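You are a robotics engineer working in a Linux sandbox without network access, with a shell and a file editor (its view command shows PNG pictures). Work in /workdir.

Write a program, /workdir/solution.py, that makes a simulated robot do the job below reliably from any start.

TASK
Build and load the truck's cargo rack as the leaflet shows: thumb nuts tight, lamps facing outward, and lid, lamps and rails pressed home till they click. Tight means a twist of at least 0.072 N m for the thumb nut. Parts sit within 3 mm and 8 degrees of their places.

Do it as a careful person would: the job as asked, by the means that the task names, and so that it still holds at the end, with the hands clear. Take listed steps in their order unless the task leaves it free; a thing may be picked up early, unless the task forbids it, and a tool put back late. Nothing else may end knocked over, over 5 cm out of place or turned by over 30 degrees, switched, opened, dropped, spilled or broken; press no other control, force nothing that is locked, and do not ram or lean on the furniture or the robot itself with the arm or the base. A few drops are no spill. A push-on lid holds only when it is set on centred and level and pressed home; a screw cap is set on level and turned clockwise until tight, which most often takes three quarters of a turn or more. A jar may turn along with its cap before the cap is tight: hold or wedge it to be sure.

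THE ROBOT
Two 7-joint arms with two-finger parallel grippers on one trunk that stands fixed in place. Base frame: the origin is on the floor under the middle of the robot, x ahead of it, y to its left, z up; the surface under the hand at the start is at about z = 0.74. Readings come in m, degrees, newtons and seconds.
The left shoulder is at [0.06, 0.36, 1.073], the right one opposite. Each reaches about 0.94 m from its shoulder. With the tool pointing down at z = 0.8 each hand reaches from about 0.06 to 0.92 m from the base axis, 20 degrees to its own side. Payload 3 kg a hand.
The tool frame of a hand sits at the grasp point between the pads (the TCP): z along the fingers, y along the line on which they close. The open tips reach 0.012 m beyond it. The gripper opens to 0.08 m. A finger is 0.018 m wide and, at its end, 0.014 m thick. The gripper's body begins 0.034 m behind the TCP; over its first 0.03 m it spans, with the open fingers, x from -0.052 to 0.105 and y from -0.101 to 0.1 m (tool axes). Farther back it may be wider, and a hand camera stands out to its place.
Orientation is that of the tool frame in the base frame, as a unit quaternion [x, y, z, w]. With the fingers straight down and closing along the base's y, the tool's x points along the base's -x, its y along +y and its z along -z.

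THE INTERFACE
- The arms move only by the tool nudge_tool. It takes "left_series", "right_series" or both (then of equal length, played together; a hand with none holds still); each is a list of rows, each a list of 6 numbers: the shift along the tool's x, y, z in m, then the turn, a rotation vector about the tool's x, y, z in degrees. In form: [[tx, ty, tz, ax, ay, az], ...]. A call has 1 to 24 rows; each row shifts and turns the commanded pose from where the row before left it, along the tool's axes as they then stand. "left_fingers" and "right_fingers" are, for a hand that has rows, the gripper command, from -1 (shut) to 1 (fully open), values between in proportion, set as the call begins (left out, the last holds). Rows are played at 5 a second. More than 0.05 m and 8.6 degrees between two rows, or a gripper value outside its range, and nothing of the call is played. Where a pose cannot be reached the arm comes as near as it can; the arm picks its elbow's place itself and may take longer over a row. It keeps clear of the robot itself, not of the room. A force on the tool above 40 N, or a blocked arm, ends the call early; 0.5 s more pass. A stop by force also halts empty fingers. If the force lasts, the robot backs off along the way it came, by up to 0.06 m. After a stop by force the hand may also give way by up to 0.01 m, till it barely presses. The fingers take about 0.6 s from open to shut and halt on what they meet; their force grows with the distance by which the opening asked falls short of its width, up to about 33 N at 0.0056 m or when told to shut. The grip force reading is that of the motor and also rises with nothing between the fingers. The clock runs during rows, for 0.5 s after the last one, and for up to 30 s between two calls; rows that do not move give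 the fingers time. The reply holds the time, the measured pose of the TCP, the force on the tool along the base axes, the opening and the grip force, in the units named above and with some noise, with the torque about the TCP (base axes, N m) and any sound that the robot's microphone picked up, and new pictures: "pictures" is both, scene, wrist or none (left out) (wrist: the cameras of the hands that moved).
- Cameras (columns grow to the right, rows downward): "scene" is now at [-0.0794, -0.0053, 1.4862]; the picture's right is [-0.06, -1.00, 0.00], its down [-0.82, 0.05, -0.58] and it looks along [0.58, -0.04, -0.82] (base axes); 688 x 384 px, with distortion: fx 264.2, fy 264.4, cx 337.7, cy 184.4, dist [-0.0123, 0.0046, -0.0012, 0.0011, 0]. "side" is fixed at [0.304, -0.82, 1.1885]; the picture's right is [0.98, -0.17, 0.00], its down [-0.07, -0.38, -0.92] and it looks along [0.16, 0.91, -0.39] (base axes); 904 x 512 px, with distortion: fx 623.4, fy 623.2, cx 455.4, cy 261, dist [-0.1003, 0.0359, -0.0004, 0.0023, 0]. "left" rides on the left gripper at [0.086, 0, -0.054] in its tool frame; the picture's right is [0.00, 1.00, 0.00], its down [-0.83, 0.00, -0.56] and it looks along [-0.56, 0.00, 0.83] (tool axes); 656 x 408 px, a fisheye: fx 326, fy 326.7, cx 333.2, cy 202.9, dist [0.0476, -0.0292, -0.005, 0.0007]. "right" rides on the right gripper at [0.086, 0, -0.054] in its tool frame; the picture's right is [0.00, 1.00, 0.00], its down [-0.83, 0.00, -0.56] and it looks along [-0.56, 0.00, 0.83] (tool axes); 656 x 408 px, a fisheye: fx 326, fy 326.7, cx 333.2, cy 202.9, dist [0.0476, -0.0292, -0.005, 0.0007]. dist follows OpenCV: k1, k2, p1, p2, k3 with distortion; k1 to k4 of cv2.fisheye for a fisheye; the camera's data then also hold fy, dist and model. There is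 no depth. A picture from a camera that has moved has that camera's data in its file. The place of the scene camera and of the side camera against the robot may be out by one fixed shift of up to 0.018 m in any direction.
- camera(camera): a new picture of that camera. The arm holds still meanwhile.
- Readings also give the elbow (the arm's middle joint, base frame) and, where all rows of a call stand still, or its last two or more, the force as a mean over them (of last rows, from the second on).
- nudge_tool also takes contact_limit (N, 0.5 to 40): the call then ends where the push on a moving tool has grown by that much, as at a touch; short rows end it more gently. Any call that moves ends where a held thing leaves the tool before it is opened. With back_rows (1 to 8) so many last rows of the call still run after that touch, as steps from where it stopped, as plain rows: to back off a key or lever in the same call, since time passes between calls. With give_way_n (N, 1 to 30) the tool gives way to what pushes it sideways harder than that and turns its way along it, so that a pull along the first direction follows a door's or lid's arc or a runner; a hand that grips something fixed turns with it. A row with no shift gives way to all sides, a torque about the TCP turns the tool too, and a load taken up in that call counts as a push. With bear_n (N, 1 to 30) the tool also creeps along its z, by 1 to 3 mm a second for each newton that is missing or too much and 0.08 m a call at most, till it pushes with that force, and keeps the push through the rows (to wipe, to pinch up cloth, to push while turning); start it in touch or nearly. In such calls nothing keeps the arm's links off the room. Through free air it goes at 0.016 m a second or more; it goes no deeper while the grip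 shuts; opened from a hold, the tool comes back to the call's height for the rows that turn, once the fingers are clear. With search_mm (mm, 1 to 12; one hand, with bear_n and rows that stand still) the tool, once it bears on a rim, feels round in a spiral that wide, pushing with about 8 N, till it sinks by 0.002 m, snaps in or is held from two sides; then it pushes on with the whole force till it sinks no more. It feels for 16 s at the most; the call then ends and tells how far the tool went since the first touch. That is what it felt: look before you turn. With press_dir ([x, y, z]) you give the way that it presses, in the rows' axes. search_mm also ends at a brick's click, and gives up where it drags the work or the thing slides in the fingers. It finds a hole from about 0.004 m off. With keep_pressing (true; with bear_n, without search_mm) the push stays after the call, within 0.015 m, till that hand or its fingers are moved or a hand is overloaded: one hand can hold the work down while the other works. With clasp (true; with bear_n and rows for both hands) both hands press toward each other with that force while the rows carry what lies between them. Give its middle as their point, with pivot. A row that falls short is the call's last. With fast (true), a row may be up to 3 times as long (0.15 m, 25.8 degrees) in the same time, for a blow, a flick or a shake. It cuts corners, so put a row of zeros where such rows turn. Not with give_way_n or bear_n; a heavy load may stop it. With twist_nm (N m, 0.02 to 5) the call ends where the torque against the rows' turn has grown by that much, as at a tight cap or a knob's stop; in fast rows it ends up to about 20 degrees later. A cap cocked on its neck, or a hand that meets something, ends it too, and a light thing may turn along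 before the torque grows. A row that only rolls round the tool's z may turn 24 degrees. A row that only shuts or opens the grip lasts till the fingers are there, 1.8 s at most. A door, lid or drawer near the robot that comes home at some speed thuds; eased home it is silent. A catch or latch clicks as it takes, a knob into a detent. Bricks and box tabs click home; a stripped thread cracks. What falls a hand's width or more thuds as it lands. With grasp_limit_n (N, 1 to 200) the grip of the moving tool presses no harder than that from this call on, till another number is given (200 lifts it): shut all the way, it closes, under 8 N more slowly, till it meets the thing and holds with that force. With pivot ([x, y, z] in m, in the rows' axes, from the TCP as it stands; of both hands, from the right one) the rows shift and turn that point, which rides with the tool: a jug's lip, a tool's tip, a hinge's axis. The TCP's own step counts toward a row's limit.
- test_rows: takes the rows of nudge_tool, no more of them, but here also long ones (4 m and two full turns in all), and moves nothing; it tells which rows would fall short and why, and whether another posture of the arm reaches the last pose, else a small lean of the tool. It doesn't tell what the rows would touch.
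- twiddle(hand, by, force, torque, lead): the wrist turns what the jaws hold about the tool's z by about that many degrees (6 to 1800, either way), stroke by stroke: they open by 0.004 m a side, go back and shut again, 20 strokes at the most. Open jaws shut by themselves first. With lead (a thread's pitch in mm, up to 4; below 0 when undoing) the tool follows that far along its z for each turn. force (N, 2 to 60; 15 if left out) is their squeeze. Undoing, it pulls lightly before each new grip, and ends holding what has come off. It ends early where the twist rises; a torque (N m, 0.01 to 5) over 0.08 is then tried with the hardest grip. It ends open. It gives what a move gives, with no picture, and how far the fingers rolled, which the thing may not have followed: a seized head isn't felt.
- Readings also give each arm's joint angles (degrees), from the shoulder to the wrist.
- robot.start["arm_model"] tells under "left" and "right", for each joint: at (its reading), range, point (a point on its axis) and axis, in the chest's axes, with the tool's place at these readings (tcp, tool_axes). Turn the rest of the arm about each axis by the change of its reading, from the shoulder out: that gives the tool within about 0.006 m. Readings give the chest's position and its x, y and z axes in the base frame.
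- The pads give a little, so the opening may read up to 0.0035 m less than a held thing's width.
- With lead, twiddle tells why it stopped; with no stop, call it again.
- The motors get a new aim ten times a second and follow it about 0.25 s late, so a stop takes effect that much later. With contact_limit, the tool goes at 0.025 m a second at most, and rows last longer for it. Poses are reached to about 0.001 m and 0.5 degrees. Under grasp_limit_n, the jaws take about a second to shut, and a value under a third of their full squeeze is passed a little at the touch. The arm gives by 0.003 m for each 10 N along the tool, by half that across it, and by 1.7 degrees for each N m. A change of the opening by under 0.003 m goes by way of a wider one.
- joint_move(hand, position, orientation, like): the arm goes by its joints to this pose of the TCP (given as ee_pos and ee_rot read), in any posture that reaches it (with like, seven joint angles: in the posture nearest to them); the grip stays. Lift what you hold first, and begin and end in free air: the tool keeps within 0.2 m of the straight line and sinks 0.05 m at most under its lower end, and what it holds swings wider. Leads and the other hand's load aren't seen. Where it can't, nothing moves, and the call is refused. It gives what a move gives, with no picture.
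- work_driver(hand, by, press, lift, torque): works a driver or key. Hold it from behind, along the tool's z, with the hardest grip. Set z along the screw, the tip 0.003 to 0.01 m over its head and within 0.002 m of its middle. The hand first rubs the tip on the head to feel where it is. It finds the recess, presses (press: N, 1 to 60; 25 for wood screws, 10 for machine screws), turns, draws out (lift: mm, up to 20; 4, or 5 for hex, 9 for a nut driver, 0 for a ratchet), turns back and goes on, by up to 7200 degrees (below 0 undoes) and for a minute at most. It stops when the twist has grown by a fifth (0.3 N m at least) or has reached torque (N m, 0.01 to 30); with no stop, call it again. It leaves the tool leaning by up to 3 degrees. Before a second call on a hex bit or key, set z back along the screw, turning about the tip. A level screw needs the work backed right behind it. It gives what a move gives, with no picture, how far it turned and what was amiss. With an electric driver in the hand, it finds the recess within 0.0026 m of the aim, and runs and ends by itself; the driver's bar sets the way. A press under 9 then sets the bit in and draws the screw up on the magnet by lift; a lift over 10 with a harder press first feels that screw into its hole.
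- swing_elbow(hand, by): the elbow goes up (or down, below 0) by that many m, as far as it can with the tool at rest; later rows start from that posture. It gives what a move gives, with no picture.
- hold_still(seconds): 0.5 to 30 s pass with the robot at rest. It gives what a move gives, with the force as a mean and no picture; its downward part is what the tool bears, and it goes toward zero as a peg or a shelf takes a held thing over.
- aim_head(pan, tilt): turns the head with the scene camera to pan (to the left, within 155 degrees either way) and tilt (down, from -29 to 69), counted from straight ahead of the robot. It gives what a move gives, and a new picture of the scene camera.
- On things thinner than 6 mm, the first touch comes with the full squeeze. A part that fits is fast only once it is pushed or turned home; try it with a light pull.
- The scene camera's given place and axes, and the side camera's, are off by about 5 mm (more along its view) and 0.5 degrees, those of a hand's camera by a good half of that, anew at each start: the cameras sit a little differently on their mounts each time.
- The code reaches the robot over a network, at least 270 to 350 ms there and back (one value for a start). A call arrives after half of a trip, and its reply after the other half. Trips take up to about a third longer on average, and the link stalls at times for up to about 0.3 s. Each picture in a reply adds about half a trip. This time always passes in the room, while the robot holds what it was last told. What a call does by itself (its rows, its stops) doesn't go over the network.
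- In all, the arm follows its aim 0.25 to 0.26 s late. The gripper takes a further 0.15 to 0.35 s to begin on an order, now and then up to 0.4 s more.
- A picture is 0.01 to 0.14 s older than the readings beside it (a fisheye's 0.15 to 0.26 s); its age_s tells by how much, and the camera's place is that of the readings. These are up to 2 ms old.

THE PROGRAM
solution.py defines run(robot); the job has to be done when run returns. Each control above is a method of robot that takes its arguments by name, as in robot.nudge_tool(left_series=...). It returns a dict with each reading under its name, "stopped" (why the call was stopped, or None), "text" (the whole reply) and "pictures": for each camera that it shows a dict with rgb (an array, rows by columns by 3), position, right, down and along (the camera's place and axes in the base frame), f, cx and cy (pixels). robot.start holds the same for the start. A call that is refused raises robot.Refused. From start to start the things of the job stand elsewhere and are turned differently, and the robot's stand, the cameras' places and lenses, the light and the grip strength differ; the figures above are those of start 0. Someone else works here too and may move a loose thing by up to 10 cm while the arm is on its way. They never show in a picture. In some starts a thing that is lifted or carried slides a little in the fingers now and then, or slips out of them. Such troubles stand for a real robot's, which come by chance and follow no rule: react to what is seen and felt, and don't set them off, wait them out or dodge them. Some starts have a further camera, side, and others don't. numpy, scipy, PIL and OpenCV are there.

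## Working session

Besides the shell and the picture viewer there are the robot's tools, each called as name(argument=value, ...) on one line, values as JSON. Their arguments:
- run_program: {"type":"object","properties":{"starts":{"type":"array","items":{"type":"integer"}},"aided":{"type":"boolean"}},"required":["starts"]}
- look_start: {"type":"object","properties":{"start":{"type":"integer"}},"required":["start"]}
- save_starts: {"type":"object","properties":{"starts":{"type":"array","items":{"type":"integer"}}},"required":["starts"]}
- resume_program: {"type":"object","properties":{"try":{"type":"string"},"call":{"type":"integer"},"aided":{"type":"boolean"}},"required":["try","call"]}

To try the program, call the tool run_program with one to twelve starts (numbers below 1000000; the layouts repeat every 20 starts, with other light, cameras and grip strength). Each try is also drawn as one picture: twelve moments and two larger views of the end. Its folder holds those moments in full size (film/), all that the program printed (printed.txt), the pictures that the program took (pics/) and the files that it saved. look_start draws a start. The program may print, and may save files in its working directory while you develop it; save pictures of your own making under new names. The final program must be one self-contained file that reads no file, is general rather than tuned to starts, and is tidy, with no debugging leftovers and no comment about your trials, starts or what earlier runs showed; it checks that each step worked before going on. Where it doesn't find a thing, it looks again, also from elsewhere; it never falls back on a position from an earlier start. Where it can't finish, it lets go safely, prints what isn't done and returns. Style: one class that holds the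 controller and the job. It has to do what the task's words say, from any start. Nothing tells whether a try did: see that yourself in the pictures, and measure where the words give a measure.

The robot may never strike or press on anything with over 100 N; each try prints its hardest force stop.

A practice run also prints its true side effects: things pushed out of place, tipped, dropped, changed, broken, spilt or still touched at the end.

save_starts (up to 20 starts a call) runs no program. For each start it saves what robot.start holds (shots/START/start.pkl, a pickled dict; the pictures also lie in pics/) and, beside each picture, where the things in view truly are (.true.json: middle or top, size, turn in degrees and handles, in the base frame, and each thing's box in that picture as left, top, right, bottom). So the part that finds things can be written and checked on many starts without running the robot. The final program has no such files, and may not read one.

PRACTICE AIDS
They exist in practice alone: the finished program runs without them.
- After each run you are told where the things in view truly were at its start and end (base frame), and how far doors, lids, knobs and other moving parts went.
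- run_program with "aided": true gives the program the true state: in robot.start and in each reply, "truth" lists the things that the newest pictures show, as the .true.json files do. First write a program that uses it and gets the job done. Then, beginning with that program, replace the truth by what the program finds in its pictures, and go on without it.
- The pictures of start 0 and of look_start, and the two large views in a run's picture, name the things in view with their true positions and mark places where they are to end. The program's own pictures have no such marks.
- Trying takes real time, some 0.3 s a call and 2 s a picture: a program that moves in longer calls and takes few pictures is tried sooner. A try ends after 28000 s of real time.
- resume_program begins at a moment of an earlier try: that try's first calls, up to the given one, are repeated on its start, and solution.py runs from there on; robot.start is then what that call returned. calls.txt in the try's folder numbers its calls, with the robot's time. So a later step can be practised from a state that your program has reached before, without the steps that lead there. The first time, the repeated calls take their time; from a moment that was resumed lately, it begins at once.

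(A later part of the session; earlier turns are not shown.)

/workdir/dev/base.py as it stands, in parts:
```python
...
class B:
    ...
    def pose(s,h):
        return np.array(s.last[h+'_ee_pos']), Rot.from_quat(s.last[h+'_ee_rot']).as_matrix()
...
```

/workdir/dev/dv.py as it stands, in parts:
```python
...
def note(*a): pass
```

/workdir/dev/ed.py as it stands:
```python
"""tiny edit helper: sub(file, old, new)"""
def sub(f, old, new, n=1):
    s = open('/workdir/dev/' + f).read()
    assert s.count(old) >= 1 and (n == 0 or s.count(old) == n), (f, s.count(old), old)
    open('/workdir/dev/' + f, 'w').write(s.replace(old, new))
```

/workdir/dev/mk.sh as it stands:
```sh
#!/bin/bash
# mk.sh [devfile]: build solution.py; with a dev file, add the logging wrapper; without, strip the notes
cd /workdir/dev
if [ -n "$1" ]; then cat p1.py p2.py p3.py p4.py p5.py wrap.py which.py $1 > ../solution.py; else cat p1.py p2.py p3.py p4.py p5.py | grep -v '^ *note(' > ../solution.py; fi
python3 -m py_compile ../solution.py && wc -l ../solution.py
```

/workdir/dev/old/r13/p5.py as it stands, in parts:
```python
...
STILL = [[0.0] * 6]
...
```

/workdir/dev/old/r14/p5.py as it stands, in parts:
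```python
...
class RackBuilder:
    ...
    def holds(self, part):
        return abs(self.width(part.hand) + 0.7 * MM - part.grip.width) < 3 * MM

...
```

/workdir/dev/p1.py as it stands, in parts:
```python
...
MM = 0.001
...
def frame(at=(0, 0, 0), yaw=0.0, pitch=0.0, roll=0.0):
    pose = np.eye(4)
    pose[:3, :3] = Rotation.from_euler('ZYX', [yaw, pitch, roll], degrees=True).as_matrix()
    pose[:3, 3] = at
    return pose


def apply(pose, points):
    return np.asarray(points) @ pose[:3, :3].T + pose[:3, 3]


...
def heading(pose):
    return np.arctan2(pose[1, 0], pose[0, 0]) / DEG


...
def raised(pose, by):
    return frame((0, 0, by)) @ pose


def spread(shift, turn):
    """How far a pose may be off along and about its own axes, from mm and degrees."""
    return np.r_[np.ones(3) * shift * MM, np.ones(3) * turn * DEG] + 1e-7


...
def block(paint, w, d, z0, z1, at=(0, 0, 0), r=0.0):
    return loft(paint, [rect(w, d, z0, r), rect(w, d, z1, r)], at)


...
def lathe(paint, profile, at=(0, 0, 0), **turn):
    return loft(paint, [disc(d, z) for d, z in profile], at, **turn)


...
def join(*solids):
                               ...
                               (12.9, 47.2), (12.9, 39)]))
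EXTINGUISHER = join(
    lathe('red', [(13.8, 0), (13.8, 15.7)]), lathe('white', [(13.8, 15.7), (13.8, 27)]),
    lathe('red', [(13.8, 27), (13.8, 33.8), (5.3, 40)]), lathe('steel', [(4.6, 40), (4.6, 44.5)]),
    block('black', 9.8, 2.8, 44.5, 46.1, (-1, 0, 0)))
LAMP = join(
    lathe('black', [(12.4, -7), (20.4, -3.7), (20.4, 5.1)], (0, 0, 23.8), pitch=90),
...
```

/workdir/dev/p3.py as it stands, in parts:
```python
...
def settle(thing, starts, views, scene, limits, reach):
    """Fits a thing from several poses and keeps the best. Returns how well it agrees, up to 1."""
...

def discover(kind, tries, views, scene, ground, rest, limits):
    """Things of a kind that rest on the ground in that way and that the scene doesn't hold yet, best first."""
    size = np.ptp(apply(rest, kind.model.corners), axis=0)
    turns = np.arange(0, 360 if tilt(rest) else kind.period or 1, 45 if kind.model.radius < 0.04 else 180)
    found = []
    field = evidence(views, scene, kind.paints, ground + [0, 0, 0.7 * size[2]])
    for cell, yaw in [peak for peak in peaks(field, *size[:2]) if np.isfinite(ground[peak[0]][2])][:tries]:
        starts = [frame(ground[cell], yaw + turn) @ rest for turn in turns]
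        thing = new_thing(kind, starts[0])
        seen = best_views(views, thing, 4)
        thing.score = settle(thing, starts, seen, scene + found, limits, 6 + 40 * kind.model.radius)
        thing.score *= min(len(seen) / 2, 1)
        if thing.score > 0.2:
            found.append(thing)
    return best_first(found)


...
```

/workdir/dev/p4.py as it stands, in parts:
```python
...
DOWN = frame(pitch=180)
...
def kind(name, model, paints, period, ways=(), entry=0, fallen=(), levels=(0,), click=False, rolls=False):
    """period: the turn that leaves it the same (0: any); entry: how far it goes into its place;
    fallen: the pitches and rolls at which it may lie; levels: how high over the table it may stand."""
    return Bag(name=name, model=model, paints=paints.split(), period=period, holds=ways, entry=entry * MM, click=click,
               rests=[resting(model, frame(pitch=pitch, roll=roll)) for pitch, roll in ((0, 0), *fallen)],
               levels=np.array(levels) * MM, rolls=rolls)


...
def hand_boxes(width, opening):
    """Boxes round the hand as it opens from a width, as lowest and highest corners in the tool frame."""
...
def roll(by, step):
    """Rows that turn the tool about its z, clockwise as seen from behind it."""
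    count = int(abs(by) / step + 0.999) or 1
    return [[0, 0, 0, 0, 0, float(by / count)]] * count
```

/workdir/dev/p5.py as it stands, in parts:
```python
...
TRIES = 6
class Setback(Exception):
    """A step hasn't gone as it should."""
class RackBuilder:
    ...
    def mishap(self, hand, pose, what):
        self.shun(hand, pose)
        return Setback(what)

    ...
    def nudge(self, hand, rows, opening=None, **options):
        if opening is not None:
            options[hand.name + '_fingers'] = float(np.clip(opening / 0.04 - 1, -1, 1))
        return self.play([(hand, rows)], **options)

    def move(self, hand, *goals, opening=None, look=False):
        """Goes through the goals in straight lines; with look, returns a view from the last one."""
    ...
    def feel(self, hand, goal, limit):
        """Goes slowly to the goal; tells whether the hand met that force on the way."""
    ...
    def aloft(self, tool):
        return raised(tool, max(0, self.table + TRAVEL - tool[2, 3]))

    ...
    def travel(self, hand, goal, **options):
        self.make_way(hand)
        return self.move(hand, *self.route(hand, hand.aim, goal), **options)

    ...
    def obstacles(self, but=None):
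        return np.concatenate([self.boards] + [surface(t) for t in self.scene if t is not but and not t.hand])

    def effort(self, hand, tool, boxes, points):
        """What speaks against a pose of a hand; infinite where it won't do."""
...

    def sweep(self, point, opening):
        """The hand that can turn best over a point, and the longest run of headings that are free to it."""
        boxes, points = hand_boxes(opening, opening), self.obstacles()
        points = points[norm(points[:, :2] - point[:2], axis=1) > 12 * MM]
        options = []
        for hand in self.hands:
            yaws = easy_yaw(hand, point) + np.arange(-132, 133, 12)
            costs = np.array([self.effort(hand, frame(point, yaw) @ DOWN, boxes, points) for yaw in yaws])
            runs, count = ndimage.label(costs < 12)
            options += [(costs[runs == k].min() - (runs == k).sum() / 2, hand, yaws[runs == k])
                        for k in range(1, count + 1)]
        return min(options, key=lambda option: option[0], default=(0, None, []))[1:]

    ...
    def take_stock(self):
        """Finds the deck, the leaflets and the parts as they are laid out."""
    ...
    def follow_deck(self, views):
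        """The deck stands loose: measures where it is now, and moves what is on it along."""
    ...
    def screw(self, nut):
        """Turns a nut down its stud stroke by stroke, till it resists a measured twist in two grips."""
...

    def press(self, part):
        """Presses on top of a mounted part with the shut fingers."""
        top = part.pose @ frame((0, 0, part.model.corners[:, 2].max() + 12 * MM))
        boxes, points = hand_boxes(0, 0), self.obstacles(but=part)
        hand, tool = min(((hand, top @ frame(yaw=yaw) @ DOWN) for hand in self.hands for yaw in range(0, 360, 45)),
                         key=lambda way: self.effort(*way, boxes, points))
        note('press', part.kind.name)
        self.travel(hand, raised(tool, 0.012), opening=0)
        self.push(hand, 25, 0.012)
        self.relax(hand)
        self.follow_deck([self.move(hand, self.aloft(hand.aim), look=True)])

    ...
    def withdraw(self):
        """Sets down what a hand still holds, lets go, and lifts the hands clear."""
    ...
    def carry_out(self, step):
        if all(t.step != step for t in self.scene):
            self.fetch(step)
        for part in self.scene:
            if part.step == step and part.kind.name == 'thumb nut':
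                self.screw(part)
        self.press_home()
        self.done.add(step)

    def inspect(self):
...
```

View /tmp/a.png

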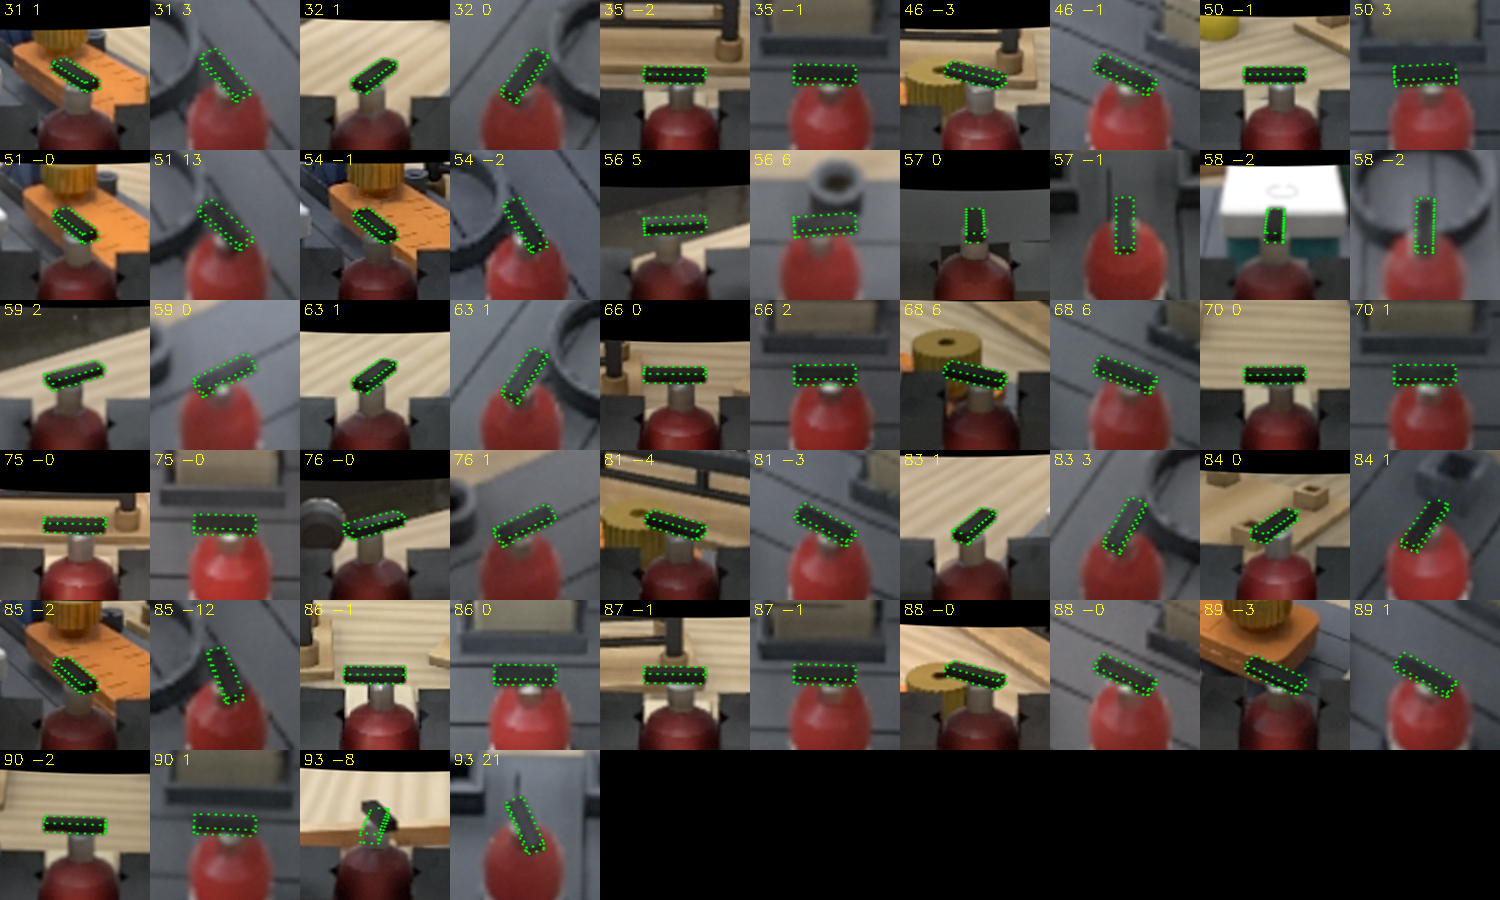

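```bash
cd /workdir/dev; python3 - <<'E'
from ed import sub
sub('p1.py','''EXTINGUISHER = join(
    lathe('red', [(13.8, 0), (13.8, 15.7)]), lathe('white', [(13.8, 15.7), (13.8, 27)]),
    lathe('red', [(13.8, 27), (13.8, 33.8), (5.3, 40)]), lathe('steel', [(4.6, 40), (4.6, 44.5)]),
    block('black', 9.8, 2.8, 44.5, 46.1, (-1, 0, 0)))
''','''CYLINDER = join(lathe('red', [(13.8, 0), (13.8, 15.7)]), lathe('white', [(13.8, 15.7), (13.8, 27)]),
                lathe('red', [(13.8, 27), (13.8, 33.8), (5.3, 40)]), lathe('steel', [(4.6, 40), (4.6, 44.5)]))
LEVER = join(block('black', 9.8, 2.8, 44.5, 46.1, (-1, 0, 0)))
EXTINGUISHER = join(CYLINDER, LEVER)
''')
sub('p3.py','''def discover(kind''','''def lever_turn(part, view, scene):
    """How far an extinguisher's lever is turned from where its pose has it."""
    cylinder, lever = (Bag(**{**vars(part), 'model': model}) for model in (CYLINDER, LEVER))
    others = [t for t in scene if t is not part]
    settle(cylinder, [part.pose], [view], others, spread((1, 1, 0.1), 0), 5)
    starts = [cylinder.pose @ frame(yaw=yaw) for yaw in range(0, 360, 15)]
    score = settle(lever, starts, [view], [cylinder, *others], spread((0.2, 0.2, 0.1), (0, 0, 10)), 4)
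    note('lever', score, heading(inv(part.pose) @ lever.pose))
    return heading(inv(part.pose) @ lever.pose)


def discover(kind''')
sub('p5.py','''    def sweep(self, point, opening):''','''    def easiest(self, point, tool, but=None):
        """The hand and the pose in which it can best put its shut fingers like that tool, at any heading of a point."""
        boxes, points = hand_boxes(0, 0), self.obstacles(but)
        return min(((hand, frame(point, yaw) @ tool) for hand in self.hands for yaw in range(0, 360, 45)),
                   key=lambda way: self.effort(*way, boxes, points))

    def sweep(self, point, opening):''')
sub('p5.py','''        top = part.pose @ frame((0, 0, part.model.corners[:, 2].max() + 12 * MM))
        boxes, points = hand_boxes(0, 0), self.obstacles(but=part)
        hand, tool = min(((hand, top @ frame(yaw=yaw) @ DOWN) for hand in self.hands for yaw in range(0, 360, 45)),
                         key=lambda way: self.effort(*way, boxes, points))
''','''        top = apply(part.pose, [0, 0, part.model.corners[:, 2].max() + 12 * MM])
        hand, tool = self.easiest(top, DOWN, but=part)
''')
sub('p5.py','''    def press(self, part):''','''    def turn(self, part, by):
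        """Turns a round part clockwise in its socket."""
        hold = part.kind.holds[0]
        seat, opening = apply(part.pose, hold.pose[:3, 3] + [0, 0, 4 * MM]), hold.width + 10 * MM
        hand, yaws = self.sweep(seat, opening)
        if len(yaws) < 4:
            raise Setback('no hand has room to turn the %s' % part.kind.name)
        by = np.clip(by, -np.ptp(yaws), np.ptp(yaws))
        tool = frame(seat, yaws.mean() + by / 2) @ DOWN
        self.travel(hand, raised(tool, 0.035), opening=opening)
        if self.feel(hand, tool, 3):
            raise self.mishap(hand, tool, 'the hand met something short of the %s' % part.kind.name)
        self.nudge(hand, STILL * 2, 0)
        self.nudge(hand, roll(by, 8))
        self.nudge(hand, STILL * 2, opening)
        self.move(hand, self.aloft(hand.aim))

    def aim_lever(self, part):
        """The extinguisher can roll in the fingers: looks at it from above, and turns it till its lever is in line."""
        for _ in range(TRIES):
            view = self.travel(*self.easiest(part.pose[:3, 3], self.aloft(DOWN @ frame((-0.08, 0, 0)))), look=True)
            self.follow_deck([view])
            askew = lever_turn(part, view, self.scene)
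            if abs(askew) < 4:
                return
            self.turn(part, askew)
        raise Setback('the lever of the extinguisher stays askew')

    def press(self, part):''')
sub('p5.py','''                self.screw(part)
''','''                self.screw(part)
            if part.step == step and part.kind.name == 'extinguisher':
                self.aim_lever(part)
''')
E
python3 - <<'E'
import re
s=open('/workdir/dev/p5.py').read()
s=s.replace("self.easiest(part.pose[:3, 3], self.aloft(DOWN @ frame((-0.08, 0, 0))))","self.easiest(self.aloft(part.pose)[:3, 3], DOWN @ frame((-0.08, 0, 0)))")
open('/workdir/dev/p5.py','w').write(s)
E
cat > x8.py <<'E'
def DEV(job, robot):
    def truth():
        T = {t['name']: t for t in job.reading.get('truth', [])}
        e, d = T.get('model fire extinguisher'), T.get('cargo rack deck')
        note('TRUE', (e['yaw'] - d['yaw'] + 180) % 360 - 180 if e and d else None)
    old = globals()['lever_turn']
    def spy(*a):
        r = old(*a); truth(); return r
    globals()['lever_turn'] = spy
    job.take_stock()
    job.carry_out(9); job.carry_out(10)
    part = [t for t in job.scene if t.step == 10][0]
    rng = np.random.default_rng(int(abs(robot.start['left_ee_pos'][0]) * 1e4))
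    for by in (rng.uniform(6, 25) * rng.choice([-1, 1]), rng.uniform(30, 120) * rng.choice([-1, 1]), rng.uniform(150, 180)):
        note('TWIST', by)
        job.turn(part, by)
        job.aim_lever(part)
    job.withdraw()
_run = run
def run(robot):
    _run(robot)
    raise RuntimeError('practice harness, not a solution')
E
./mk.sh x8.py; cat x6.py | head -20
```

```text
1966 ../solution.py
SALT = 0
def DEV(job, robot):
    """practice harness: lets every third part fall once on its way"""
    k = WHICH(robot); rng = np.random.default_rng(k + 100 * SALT)
    todo = set(DROPS(k)); insert = job.insert
    def dropping(part, place):
        step = job.left_to_do()[0]
        if step not in todo: return insert(part, place)
        todo.discard(step); hand = part.hand
        goal = raised(job.deck.pose @ place @ inv(part.pose), part.kind.entry + 0.014)
        up, over = job.aloft(hand.aim), job.aloft(goal); f = rng.uniform(*SPAN)
        a = between(hand, up, over, [np.clip(f, 0, 1)])[0]
        if f < 0: a = raised(a, f * 0.3 * (up[2, 3] - hand.aim[2, 3]) / 0.3)
        if f > 1: a = raised(a, (1 - f) * (over[2, 3] - goal[2, 3]) * 3)
        job.move(hand, *([a] if f < 0 else [up, a] if f <= 1 else [up, over, a]))
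        to = over if f >= 0 else up
        b = between(hand, a, to, [min(1, 0.1 / (norm((to - a)[:3, 3]) + 1e-3), 50 / (abs(tool_yaw(hand, a)[0] - tool_yaw(hand, to)[0]) + 1))])[0]
        note('DROP', part.kind.name, f, a[:3, 3])
        job.nudge(hand, rows_of(between(hand, a, b, np.linspace(0, 1, 5))), job.width(hand) + 2 * MM, fast=True)
        job.nudge(hand, STILL * 2, 0)
```

run_program(starts=[93,1,2,5,6,8,10,17], aided=true)

```text
start 93: the program crashed; ended at 247 s after 79 calls; force stops 0; side effects: none; picture: runs/030_start93/film.png
truly, at the start (base frame, m): cargo rack deck middle [0.563, -0.014, 0.762], turned 90.0 degrees; sand ladder middle [0.564, 0.178, 0.752], turned -83.0 degrees; sand ladder middle [0.626, 0.185, 0.752], turned -83.0 degrees; red jerry can middle [0.751, 0.237, 0.764], turned -136.0 degrees; green jerry can middle [0.457, 0.204, 0.764], turned 167.0 degrees; blue jerry can middle [0.731, 0.163, 0.764], turned -2.0 degrees; model cool box middle [0.564, -0.256, 0.755], turned 127.0 degrees; model gas bottle middle [0.7, -0.351, 0.763], turned -103.0 degrees; model fire extinguisher middle [0.443, -0.228, 0.763], turned 35.0 degrees; model tool chest middle [0.488, -0.301, 0.751], turned -113.0 degrees; thumb nut middle [0.432, 0.076, 0.748], turned -29.0 degrees; thumb nut middle [0.684, 0.133, 0.748], turned 92.0 degrees; cool box lid middle [0.416, -0.309, 0.747], turned -85.0 degrees; model spot lamp middle [0.57, -0.329, 0.757], turned -77.0 degrees; model spot lamp middle [0.65, -0.339, 0.757], turned 108.0 degrees; model spot lamp middle [0.439, -0.116, 0.757], turned -28.0 degrees
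truly, at the end (base frame, m): cargo rack deck middle [0.563, -0.014, 0.762], turned 90.0 degrees; sand ladder middle [0.564, 0.178, 0.752], turned -83.0 degrees; sand ladder middle [0.626, 0.185, 0.752], turned -83.0 degrees; red jerry can middle [0.751, 0.237, 0.764], turned -136.0 degrees; green jerry can middle [0.457, 0.204, 0.764], turned 167.0 degrees; blue jerry can middle [0.731, 0.163, 0.764], turned -2.0 degrees; model cool box middle [0.564, -0.256, 0.755], turned 127.0 degrees; model gas bottle middle [0.7, -0.351, 0.763], turned -103.0 degrees; model fire extinguisher middle [0.596, 0.058, 0.777], turned 89.0 degrees; model tool chest middle [0.534, 0.055, 0.765], turned -90.0 degrees; thumb nut middle [0.432, 0.076, 0.748], turned -29.0 degrees; thumb nut middle [0.684, 0.133, 0.748], turned 92.0 degrees; cool box lid middle [0.416, -0.309, 0.747], turned -85.0 degrees; model spot lamp middle [0.57, -0.329, 0.757], turned -77.0 degrees; model spot lamp middle [0.65, -0.339, 0.757], turned 108.0 degrees; model spot lamp middle [0.439, -0.116, 0.757], turned -28.0 degrees
Traceback (most recent call last):
  File "solution.py", line 1966, in run
    raise RuntimeError('practice harness, not a solution')
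RuntimeError: practice harness, not a solution

start 1: the program crashed; ended at 233 s after 77 calls; force stops 0; side effects: none; picture: runs/030_start1/film.png
truly, at the start (base frame, m): cargo rack deck middle [0.453, -0.006, 0.762], turned -92.0 degrees; sand ladder middle [0.287, 0.235, 0.752], turned -97.0 degrees; sand ladder middle [0.348, 0.227, 0.752], turned -97.0 degrees; red jerry can middle [0.533, 0.178, 0.764], turned -171.0 degrees; green jerry can middle [0.611, 0.148, 0.764], turned 92.0 degrees; blue jerry can middle [0.326, 0.108, 0.764], turned 13.0 degrees; model cool box middle [0.328, -0.199, 0.755], turned -85.0 degrees; model gas bottle middle [0.399, -0.228, 0.763], turned -64.0 degrees; model fire extinguisher middle [0.581, -0.179, 0.763], turned 28.0 degrees; model tool chest middle [0.315, -0.117, 0.751], turned -133.0 degrees; thumb nut middle [0.338, -0.059, 0.748], turned -143.0 degrees; thumb nut middle [0.539, 0.274, 0.748], turned 6.0 degrees; cool box lid middle [0.454, -0.284, 0.747], turned -94.0 degrees; model spot lamp middle [0.408, -0.167, 0.757], turned 15.0 degrees; model spot lamp middle [0.551, -0.299, 0.757], turned 140.0 degrees; model spot lamp middle [0.595, -0.121, 0.757], turned 42.0 degrees
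truly, at the end (base frame, m): cargo rack deck middle [0.452, -0.006, 0.762], turned -92.0 degrees; sand ladder middle [0.287, 0.235, 0.752], turned -97.0 degrees; sand ladder middle [0.348, 0.227, 0.752], turned -97.0 degrees; red jerry can middle [0.533, 0.178, 0.764], turned -171.0 degrees; green jerry can middle [0.611, 0.148, 0.764], turned 92.0 degrees; blue jerry can middle [0.326, 0.108, 0.764], turned 13.0 degrees; model cool box middle [0.328, -0.199, 0.755], turned -85.0 degrees; model gas bottle middle [0.399, -0.228, 0.763], turned -64.0 degrees; model fire extinguisher middle [0.417, -0.077, 0.777], turned -92.0 degrees; model tool chest middle [0.478, -0.077, 0.765], turned -92.0 degrees; thumb nut middle [0.338, -0.059, 0.748], turned -143.0 degrees; thumb nut middle [0.539, 0.274, 0.748], turned 6.0 degrees; cool box lid middle [0.454, -0.284, 0.747], turned -94.0 degrees; model spot lamp middle [0.408, -0.167, 0.757], turned 15.0 degrees; model spot lamp middle [0.551, -0.299, 0.757], turned 140.0 degrees; model spot lamp middle [0.595, -0.121, 0.757], turned 42.0 degrees
Traceback (most recent call last):
  File "solution.py", line 1966, in run
    raise RuntimeError('practice harness, not a solution')
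RuntimeError: practice harness, not a solution

start 2: the program crashed; ended at 241 s after 83 calls; force stops 0; side effects: none; picture: runs/030_start2/film.png
truly, at the start (base frame, m): cargo rack deck middle [0.599, 0.032, 0.762], turned -89.0 degrees; sand ladder middle [0.575, 0.236, 0.752], turned -85.0 degrees; sand ladder middle [0.636, 0.242, 0.752], turned -85.0 degrees; red jerry can middle [0.464, 0.089, 0.764], turned 81.0 degrees; green jerry can middle [0.542, 0.325, 0.764], turned 7.0 degrees; blue jerry can middle [0.481, 0.019, 0.764], turned 139.0 degrees; model cool box middle [0.497, -0.187, 0.755], turned -100.0 degrees; model gas bottle middle [0.497, -0.292, 0.763], turned -9.0 degrees; model fire extinguisher middle [0.738, -0.193, 0.763], turned -167.0 degrees; model tool chest middle [0.787, -0.256, 0.751], turned -11.0 degrees; thumb nut middle [0.509, 0.203, 0.748], turned 42.0 degrees; thumb nut middle [0.733, 0.258, 0.748], turned 77.0 degrees; cool box lid middle [0.47, -0.058, 0.747], turned -145.0 degrees; model spot lamp middle [0.43, 0.012, 0.757], turned -157.0 degrees; model spot lamp middle [0.753, -0.102, 0.757], turned -77.0 degrees; model spot lamp middle [0.736, -0.29, 0.757], turned 117.0 degrees
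truly, at the end (base frame, m): cargo rack deck middle [0.599, 0.03, 0.762], turned -89.0 degrees; sand ladder middle [0.575, 0.236, 0.752], turned -85.0 degrees; sand ladder middle [0.636, 0.242, 0.752], turned -85.0 degrees; red jerry can middle [0.464, 0.089, 0.764], turned 81.0 degrees; green jerry can middle [0.542, 0.325, 0.764], turned 7.0 degrees; blue jerry can middle [0.481, 0.019, 0.764], turned 139.0 degrees; model cool box middle [0.497, -0.187, 0.755], turned -100.0 degrees; model gas bottle middle [0.497, -0.292, 0.763], turned -9.0 degrees; model fire extinguisher middle [0.567, -0.042, 0.777], turned -89.0 degrees; model tool chest middle [0.628, -0.039, 0.765], turned -89.0 degrees; thumb nut middle [0.509, 0.203, 0.748], turned 42.0 degrees; thumb nut middle [0.733, 0.258, 0.748], turned 77.0 degrees; cool box lid middle [0.47, -0.058, 0.747], turned -145.0 degrees; model spot lamp middle [0.43, 0.012, 0.757], turned -157.0 degrees; model spot lamp middle [0.753, -0.102, 0.757], turned -77.0 degrees; model spot lamp middle [0.736, -0.29, 0.757], turned 117.0 degrees
Traceback (most recent call last):
  File "solution.py", line 1966, in run
    raise RuntimeError('practice harness, not a solution')
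RuntimeError: practice harness, not a solution

start 5: the program crashed; ended at 232 s after 76 calls; force stops 0; side effects: none; picture: runs/030_start5/film.png
truly, at the start (base frame, m): cargo rack deck middle [0.451, 0.043, 0.762], turned -93.0 degrees; sand ladder middle [0.315, 0.269, 0.752], turned -94.0 degrees; sand ladder middle [0.377, 0.264, 0.752], turned -94.0 degrees; red jerry can middle [0.373, 0.406, 0.764], turned 82.0 degrees; green jerry can middle [0.449, 0.357, 0.764], turned 32.0 degrees; blue jerry can middle [0.524, 0.198, 0.764], turned 165.0 degrees; model cool box middle [0.327, -0.18, 0.755], turned 142.0 degrees; model gas bottle middle [0.608, -0.15, 0.763], turned 158.0 degrees; model fire extinguisher middle [0.334, -0.092, 0.763], turned -33.0 degrees; model tool chest middle [0.55, -0.221, 0.751], turned 20.0 degrees; thumb nut middle [0.581, 0.39, 0.748], turned -118.0 degrees; thumb nut middle [0.453, 0.226, 0.748], turned -103.0 degrees; cool box lid middle [0.354, -0.272, 0.747], turned 167.0 degrees; model spot lamp middle [0.261, -0.17, 0.757], turned -45.0 degrees; model spot lamp middle [0.413, -0.123, 0.757], turned 18.0 degrees; model spot lamp middle [0.281, -0.026, 0.757], turned 138.0 degrees
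truly, at the end (base frame, m): cargo rack deck middle [0.452, 0.043, 0.762], turned -93.0 degrees; sand ladder middle [0.315, 0.269, 0.752], turned -94.0 degrees; sand ladder middle [0.377, 0.264, 0.752], turned -94.0 degrees; red jerry can middle [0.373, 0.406, 0.764], turned 82.0 degrees; green jerry can middle [0.449, 0.357, 0.764], turned 32.0 degrees; blue jerry can middle [0.524, 0.198, 0.764], turned 165.0 degrees; model cool box middle [0.327, -0.18, 0.755], turned 142.0 degrees; model gas bottle middle [0.608, -0.15, 0.763], turned 158.0 degrees; model fire extinguisher middle [0.414, -0.027, 0.777], turned -92.0 degrees; model tool chest middle [0.476, -0.029, 0.765], turned -93.0 degrees; thumb nut middle [0.581, 0.39, 0.748], turned -118.0 degrees; thumb nut middle [0.453, 0.226, 0.748], turned -103.0 degrees; cool box lid middle [0.354, -0.272, 0.747], turned 167.0 degrees; model spot lamp middle [0.261, -0.17, 0.757], turned -45.0 degrees; model spot lamp middle [0.413, -0.123, 0.757], turned 18.0 degrees; model spot lamp middle [0.281, -0.026, 0.757], turned 138.0 degrees
Traceback (most recent call last):
  File "solution.py", line 1966, in run
    raise RuntimeError('practice harness, not a solution')
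RuntimeError: practice harness, not a solution

start 6: the program crashed; ended at 275 s after 86 calls; force stops 0; side effects: none; picture: runs/030_start6/film.png
truly, at the start (base frame, m): cargo rack deck middle [0.537, -0.045, 0.762], turned -90.0 degrees; sand ladder middle [0.377, 0.166, 0.752], turned -93.0 degrees; sand ladder middle [0.439, 0.163, 0.752], turned -93.0 degrees; red jerry can middle [0.649, 0.198, 0.764], turned 115.0 degrees; green jerry can middle [0.597, 0.189, 0.764], turned 80.0 degrees; blue jerry can middle [0.724, 0.153, 0.764], turned 71.0 degrees; model cool box middle [0.386, -0.026, 0.755], turned 80.0 degrees; model gas bottle middle [0.495, -0.266, 0.763], turned -83.0 degrees; model fire extinguisher middle [0.406, -0.212, 0.763], turned 22.0 degrees; model tool chest middle [0.559, -0.214, 0.751], turned -60.0 degrees; thumb nut middle [0.569, 0.124, 0.748], turned 28.0 degrees; thumb nut middle [0.423, 0.073, 0.748], turned -162.0 degrees; cool box lid middle [0.468, -0.202, 0.747], turned 179.0 degrees; model spot lamp middle [0.402, -0.33, 0.757], turned 31.0 degrees; model spot lamp middle [0.593, -0.263, 0.757], turned 31.0 degrees; model spot lamp middle [0.429, -0.156, 0.757], turned 94.0 degrees
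truly, at the end (base frame, m): cargo rack deck middle [0.537, -0.046, 0.762], turned -90.0 degrees; sand ladder middle [0.377, 0.166, 0.752], turned -93.0 degrees; sand ladder middle [0.439, 0.163, 0.752], turned -93.0 degrees; red jerry can middle [0.649, 0.198, 0.764], turned 115.0 degrees; green jerry can middle [0.597, 0.189, 0.764], turned 80.0 degrees; blue jerry can middle [0.724, 0.153, 0.764], turned 71.0 degrees; model cool box middle [0.386, -0.026, 0.755], turned 80.0 degrees; model gas bottle middle [0.495, -0.266, 0.763], turned -83.0 degrees; model fire extinguisher middle [0.505, -0.118, 0.777], turned -89.0 degrees; model tool chest middle [0.565, -0.116, 0.765], turned -90.0 degrees; thumb nut middle [0.569, 0.124, 0.748], turned 28.0 degrees; thumb nut middle [0.423, 0.073, 0.748], turned -162.0 degrees; cool box lid middle [0.468, -0.202, 0.747], turned 179.0 degrees; model spot lamp middle [0.402, -0.33, 0.757], turned 31.0 degrees; model spot lamp middle [0.593, -0.263, 0.757], turned 31.0 degrees; model spot lamp middle [0.429, -0.156, 0.757], turned 94.0 degrees
Traceback (most recent call last):
  File "solution.py", line 1966, in run
    raise RuntimeError('practice harness, not a solution')
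RuntimeError: practice harness, not a solution

start 8: the program crashed; ended at 307 s after 105 calls; force stops 0; side effects: none; picture: runs/030_start8/film.png
truly, at the start (base frame, m): cargo rack deck middle [0.469, 0.127, 0.762], turned -78.0 degrees; sand ladder middle [0.355, 0.344, 0.752], turned -95.0 degrees; sand ladder middle [0.417, 0.338, 0.752], turned -95.0 degrees; red jerry can middle [0.5, 0.347, 0.764], turned -98.0 degrees; green jerry can middle [0.33, 0.131, 0.764], turned -128.0 degrees; blue jerry can middle [0.549, 0.412, 0.764], turned 167.0 degrees; model cool box middle [0.38, -0.125, 0.755], turned -105.0 degrees; model gas bottle middle [0.45, -0.141, 0.763], turned 39.0 degrees; model fire extinguisher middle [0.661, -0.159, 0.763], turned -35.0 degrees; model tool chest middle [0.506, -0.203, 0.751], turned -70.0 degrees; thumb nut middle [0.5, 0.302, 0.748], turned -90.0 degrees; thumb nut middle [0.641, 0.313, 0.748], turned -114.0 degrees; cool box lid middle [0.669, -0.052, 0.747], turned -86.0 degrees; model spot lamp middle [0.433, -0.038, 0.757], turned -98.0 degrees; model spot lamp middle [0.59, -0.177, 0.757], turned -73.0 degrees; model spot lamp middle [0.334, 0.047, 0.757], turned -105.0 degrees
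truly, at the end (base frame, m): cargo rack deck middle [0.47, 0.124, 0.762], turned -77.0 degrees; sand ladder middle [0.355, 0.344, 0.752], turned -95.0 degrees; sand ladder middle [0.417, 0.338, 0.752], turned -95.0 degrees; red jerry can middle [0.5, 0.347, 0.764], turned -98.0 degrees; green jerry can middle [0.33, 0.131, 0.764], turned -128.0 degrees; blue jerry can middle [0.549, 0.412, 0.764], turned 167.0 degrees; model cool box middle [0.38, -0.125, 0.755], turned -105.0 degrees; model gas bottle middle [0.45, -0.141, 0.763], turned 39.0 degrees; model fire extinguisher middle [0.454, 0.047, 0.777], turned -77.0 degrees; model tool chest middle [0.512, 0.062, 0.765], turned -77.0 degrees; thumb nut middle [0.5, 0.302, 0.748], turned -90.0 degrees; thumb nut middle [0.641, 0.313, 0.748], turned -114.0 degrees; cool box lid middle [0.669, -0.052, 0.747], turned -86.0 degrees; model spot lamp middle [0.433, -0.038, 0.757], turned -98.0 degrees; model spot lamp middle [0.59, -0.177, 0.757], turned -73.0 degrees; model spot lamp middle [0.334, 0.047, 0.757], turned -105.0 degrees
Traceback (most recent call last):
  File "solution.py", line 1966, in run
    raise RuntimeError('practice harness, not a solution')
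RuntimeError: practice harness, not a solution

start 10: the program crashed; ended at 240 s after 78 calls; force stops 0; side effects: none; picture: runs/030_start10/film.png
truly, at the start (base frame, m): cargo rack deck middle [0.433, 0.16, 0.762], turned -87.0 degrees; sand ladder middle [0.288, 0.358, 0.752], turned -85.0 degrees; sand ladder middle [0.35, 0.363, 0.752], turned -85.0 degrees; red jerry can middle [0.407, 0.463, 0.764], turned 11.0 degrees; green jerry can middle [0.295, 0.072, 0.764], turned 110.0 degrees; blue jerry can middle [0.69, 0.448, 0.764], turned 170.0 degrees; model cool box middle [0.369, -0.046, 0.755], turned -150.0 degrees; model gas bottle middle [0.577, 0.037, 0.763], turned -23.0 degrees; model fire extinguisher middle [0.417, -0.104, 0.763], turned 111.0 degrees; model tool chest middle [0.528, -0.12, 0.751], turned 82.0 degrees; thumb nut middle [0.463, 0.326, 0.748], turned 147.0 degrees; thumb nut middle [0.289, 0.219, 0.748], turned -76.0 degrees; cool box lid middle [0.311, -0.15, 0.747], turned 44.0 degrees; model spot lamp middle [0.644, 0.052, 0.757], turned -72.0 degrees; model spot lamp middle [0.281, -0.077, 0.757], turned -143.0 degrees; model spot lamp middle [0.404, -0.15, 0.757], turned 100.0 degrees
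truly, at the end (base frame, m): cargo rack deck middle [0.434, 0.161, 0.762], turned -87.0 degrees; sand ladder middle [0.288, 0.358, 0.752], turned -85.0 degrees; sand ladder middle [0.35, 0.363, 0.752], turned -85.0 degrees; red jerry can middle [0.407, 0.463, 0.764], turned 11.0 degrees; green jerry can middle [0.295, 0.072, 0.764], turned 110.0 degrees; blue jerry can middle [0.69, 0.448, 0.764], turned 170.0 degrees; model cool box middle [0.369, -0.046, 0.755], turned -150.0 degrees; model gas bottle middle [0.577, 0.037, 0.763], turned -23.0 degrees; model fire extinguisher middle [0.404, 0.087, 0.777], turned -88.0 degrees; model tool chest middle [0.465, 0.092, 0.765], turned -87.0 degrees; thumb nut middle [0.463, 0.326, 0.748], turned 147.0 degrees; thumb nut middle [0.289, 0.219, 0.748], turned -76.0 degrees; cool box lid middle [0.311, -0.15, 0.747], turned 44.0 degrees; model spot lamp middle [0.644, 0.052, 0.757], turned -72.0 degrees; model spot lamp middle [0.281, -0.077, 0.757], turned -143.0 degrees; model spot lamp middle [0.404, -0.15, 0.757], turned 100.0 degrees
Traceback (most recent call last):
  File "solution.py", line 1966, in run
    raise RuntimeError('practice harness, not a solution')
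RuntimeError: practice harness, not a solution

start 17: the program crashed; ended at 289 s after 97 calls; force stops 0; side effects: none; picture: runs/030_start17/film.png
truly, at the start (base frame, m): cargo rack deck middle [0.383, 0.049, 0.762], turned -175.0 degrees; sand ladder middle [0.452, 0.238, 0.752], turned -61.0 degrees; sand ladder middle [0.506, 0.269, 0.752], turned -61.0 degrees; red jerry can middle [0.617, 0.306, 0.764], turned 132.0 degrees; green jerry can middle [0.719, 0.185, 0.764], turned -86.0 degrees; blue jerry can middle [0.58, 0.137, 0.764], turned -81.0 degrees; model cool box middle [0.354, -0.248, 0.755], turned -101.0 degrees; model gas bottle middle [0.375, -0.112, 0.763], turned -171.0 degrees; model fire extinguisher middle [0.315, -0.109, 0.763], turned -30.0 degrees; model tool chest middle [0.347, -0.162, 0.751], turned -62.0 degrees; thumb nut middle [0.496, -0.072, 0.748], turned -12.0 degrees; thumb nut middle [0.305, 0.317, 0.748], turned 160.0 degrees; cool box lid middle [0.476, -0.287, 0.747], turned 122.0 degrees; model spot lamp middle [0.428, -0.221, 0.757], turned -101.0 degrees; model spot lamp middle [0.52, -0.163, 0.763], turned -60.0 degrees; model spot lamp middle [0.274, -0.223, 0.757], turned 53.0 degrees
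truly, at the end (base frame, m): cargo rack deck middle [0.383, 0.05, 0.762], turned -175.0 degrees; sand ladder middle [0.452, 0.238, 0.752], turned -61.0 degrees; sand ladder middle [0.506, 0.269, 0.752], turned -61.0 degrees; red jerry can middle [0.617, 0.306, 0.764], turned 132.0 degrees; green jerry can middle [0.719, 0.185, 0.764], turned -86.0 degrees; blue jerry can middle [0.58, 0.137, 0.764], turned -81.0 degrees; model cool box middle [0.354, -0.248, 0.755], turned -101.0 degrees; model gas bottle middle [0.375, -0.112, 0.763], turned -171.0 degrees; model fire extinguisher middle [0.308, 0.076, 0.777], turned -175.0 degrees; model tool chest middle [0.317, 0.016, 0.765], turned 5.0 degrees; thumb nut middle [0.496, -0.072, 0.748], turned -12.0 degrees; thumb nut middle [0.305, 0.317, 0.748], turned 160.0 degrees; cool box lid middle [0.476, -0.287, 0.747], turned 122.0 degrees; model spot lamp middle [0.428, -0.221, 0.757], turned -101.0 degrees; model spot lamp middle [0.52, -0.163, 0.763], turned -60.0 degrees; model spot lamp middle [0.274, -0.223, 0.757], turned 53.0 degrees
Traceback (most recent call last):
  File "solution.py", line 1966, in run
    raise RuntimeError('practice harness, not a solution')
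RuntimeError: practice harness, not a solution
```

```bash
cd /workdir; for f in runs/030_*/trace.txt; do echo "$(echo $f | cut -d/ -f2): $(grep -E '## (lever|TRUE|TWIST|SETBACK)' $f | sed 's/ *## //; s/lever/L/; s/TRUE/T/; s/TWIST/ |TW/' | tr '\n' ' ')"; done; grep -h "## deck" runs/030_*/trace.txt | awk '{print $3}' | sort -n | head -5 | tr '\n' ' '; grep -B12 -A14 -m1 "TWIST" runs/030_start8/trace.txt | cut -c1-200
```

```text
030_start1: L 0.4283 -2.885 T -1  |TW -20.91 L 0.5103 20.33 T 20 L 0.5033 0.184 T 0  |TW -81.56 L 0.4426 80.17 T 81 L 0.5283 3.21 T 1  |TW 157.6 L 0.3812 -154.5 T -155 L 0.5012 0.3911 T 0 
030_start10: L 0.4392 0.886 T 0  |TW -21.66 L 0.3448 22.41 T 22 L 0.3841 1.053 T 1  |TW 33.58 L 0.3699 -33.4 T -33 L 0.4094 -1.099 T -1  |TW 160.1 L 0.3977 -160.1 T -161 L 0.4201 -0.9061 T -1 
030_start17: L 0.3055 1.068 T 1  |TW 10.81 L 0.2982 -9.682 T -9 L 0.2791 179.6 T 0 L 0.4019 -179.6 T -180 L 0.3769 1.063 T 0  |TW 30.87 L 0.4421 -31.84 T -31 L 0.3892 -0.5603 T -1  |TW 155.6 L 0.3373 -156 T -156 L 0.3169 1.144 T 0 
030_start2: L 0.3536 -2.004 T -2  |TW 15.19 L 0.3075 -14.83 T -17 L 0.292 -4.892 T -2 L 0.3198 3.846 T 3  |TW 50.25 L 0.386 -50.82 T -50 L 0.38 -1.914 T 0  |TW 171.7 L 0.3365 -171.2 T -171 L 0.3839 2.06 T 0 
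030_start5: L 0.4316 0.2943 T -1  |TW 17.66 L 0.4097 -15.78 T -19 L 0.4014 -1.357 T -3  |TW 37.26 L 0.3342 -38.39 T -41 L 0.4853 -0.5055 T -3  |TW 176.5 L 0.3939 -179.9 T -179 L 0.4857 2.902 T 1 
030_start6: L 0.4537 -0.7208 T -1  |TW 17.08 L 0.4568 -16.66 T -18 L 0.5341 -2.726 T -1  |TW -50.07 L 0.4264 50.23 T 49 L 0.4757 -3.136 T -2  |TW 151.4 L 0.4609 -152.3 T -153 L 0.439 -4.888 T -4 L 0.5224 -0.3308 T 1 
030_start8: L 0.3656 -179 T 0 L 0.3515 -178.2 T 179 L 0.3459 -5.008 T -3 L 0.3708 1.808 T 2  |TW 13.61 L 0.3559 -7.655 T -11 L 0.3835 -4.547 T -3 L 0.345 -0.7942 T 1  |TW 69.96 L 0.3774 -66.26 T -67 L 0.3606 -3.524 T 0  |TW 170.5 L 0.2797 -170 T -169 L 0.3638 -1.49 T 0 
030_start93: L 0.3215 0.5812 T 0  |TW -11.57 L 0.3919 8.711 T 9 L 0.3294 1.069 T 0  |TW 111.4 L 0.4312 -111.3 T -111 L 0.3923 0.7984 T 0  |TW 179 L 0.3843 -176.2 T -178 L 0.4376 -1.122 T -1 
0.459 0.4712 0.506 0.5079 0.5119       ## lever 0.3459 -5.008
      ## TRUE -3
48 t167/332 nudge left=8 fast=True fingers=-0.4 -> [452.9,49.4,820.5] F[-1.5,0.7,0.7] M[0.01,-0.02,-0.03] w24.0 q3,7=[-2,-49]
49 t171/335 nudge left=15 contact=3 -> [452.6,48.6,785.3] F[0.0,0.1,0.0] M[-0.02,-0.02,0.0] w24.0 q3,7=[-2,-49]
50 t173/336 nudge left=2 fingers=-1.0 -> [452.7,48.7,785.6] F[0.11,0.11,0.59] M[0.02,-0.01,0.03] w12.8 q3,7=[-2,-49]
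51 t174/337 nudge left=1 -> [452.7,49.0,785.7] F[0.2,-0.1,0.2] M[0.03,0.01,-0.03] w12.8 q3,7=[-2,-45]
52 t175/338 nudge left=2 fingers=-0.4 -> [452.7,48.8,785.7] F[-0.18,-0.04,0.02] M[0.0,-0.03,0.03] w24.1 q3,7=[-2,-45]
53 t177/339 nudge left=4 -> [452.9,48.9,864.7] F[0.0,0.4,0.3] M[-0.01,0.06,-0.02] w24.1 q3,7=[-3,-44]
54 t179/343 nudge left=7 fast=True picture=wrist -> [509.6,-8.0,865.3] F[0.06,0.11,-0.02] M[0.07,-0.03,-0.02] w24.1 q3,7=[-10,-10]
      ## deck 0.6414 [0.177 0.882 0.03 0.00 -0.00 -0.186]
      ## lever 0.3708 1.808
      ## TRUE 2
      ## TWIST 13.61
55 t182/346 nudge left=7 fast=True fingers=-0.4 -> [452.8,48.8,821.4] F[-0.9,0.5,-0.2] M[-0.01,0.0,-0.02] w24.1 q3,7=[-4,-40]
56 t186/348 nudge left=15 contact=3 -> [452.5,49.6,783.3] F[0.4,-0.8,0.3] M[-0.01,0.03,-0.01] w24.1 q3,7=[-3,-41]
57 t188/349 nudge left=2 fingers=-1.0 -> [452.5,49.3,784.1] F[0.01,0.07,0.19] M[-0.01,0.0,0.02] w13.0 q3,7=[-3,-41]
58 t189/351 nudge left=2 -> [453.2,48.4,784.0] F[-0.1,1.7,0.7] M[0.0,-0.01,0.01] w12.9 q3,7=[-2,-53]
59 t190/352 nudge left=2 fingers=-0.4 -> [453.4,48.5,784.0] F[-0.15,0.04,-0.02] M[0.03,0.02,-0.03] w24.4 q3,7=[-2,-53]
60 t192/353 nudge left=4 -> [453.0,48.2,863.9] F[0.0,-0.5,-0.3] M[0.04,0.02,-0.01] w24.4 q3,7=[-2,-52]
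61 t194/356 nudge left=7 fast=True picture=wrist -> [510.0,-9.4,864.3] F[0.11,-0.3,0.03] M[-0.02,-0.01,0.0] w24.4 q3,7=[-7,-9]
      ## deck 0.5819 [-0.01 -0.176 0.01 -0.00 -0.00 0.02]
      ## lever 0.3559 -7.655
      ## TRUE -11
62 t198/359 nudge left=8 fast=True fingers=-0.4 -> [453.7,49.4,820.2] F[-0.1,-0.1,0.4] M[0.04,-0.03,-0.02] w24.4 q3,7=[-3,-51]
63 t201/362 nudge left=14 contact=3 -> [454.0,48.5,784.5] F[-0.1,1.3,-0.2] M[0.01,0.0,-0.01] w24.4 q3,7=[-2,-51]
64 t203/363 nudge left=2 fingers=-1.0 -> [453.9,48.6,784.5] F[-0.22,-0.18,0.04] M[-0.02,0.01,-0.02] w12.9 q3,7=[-2,-51]
65 t204/364 nudge left=1 -> [453.1,48.6,784.4] F[0.7,0.1,-1.0] M[0.0,-0.04,0.04] w12.9 q3,7=[-3,-45]
```

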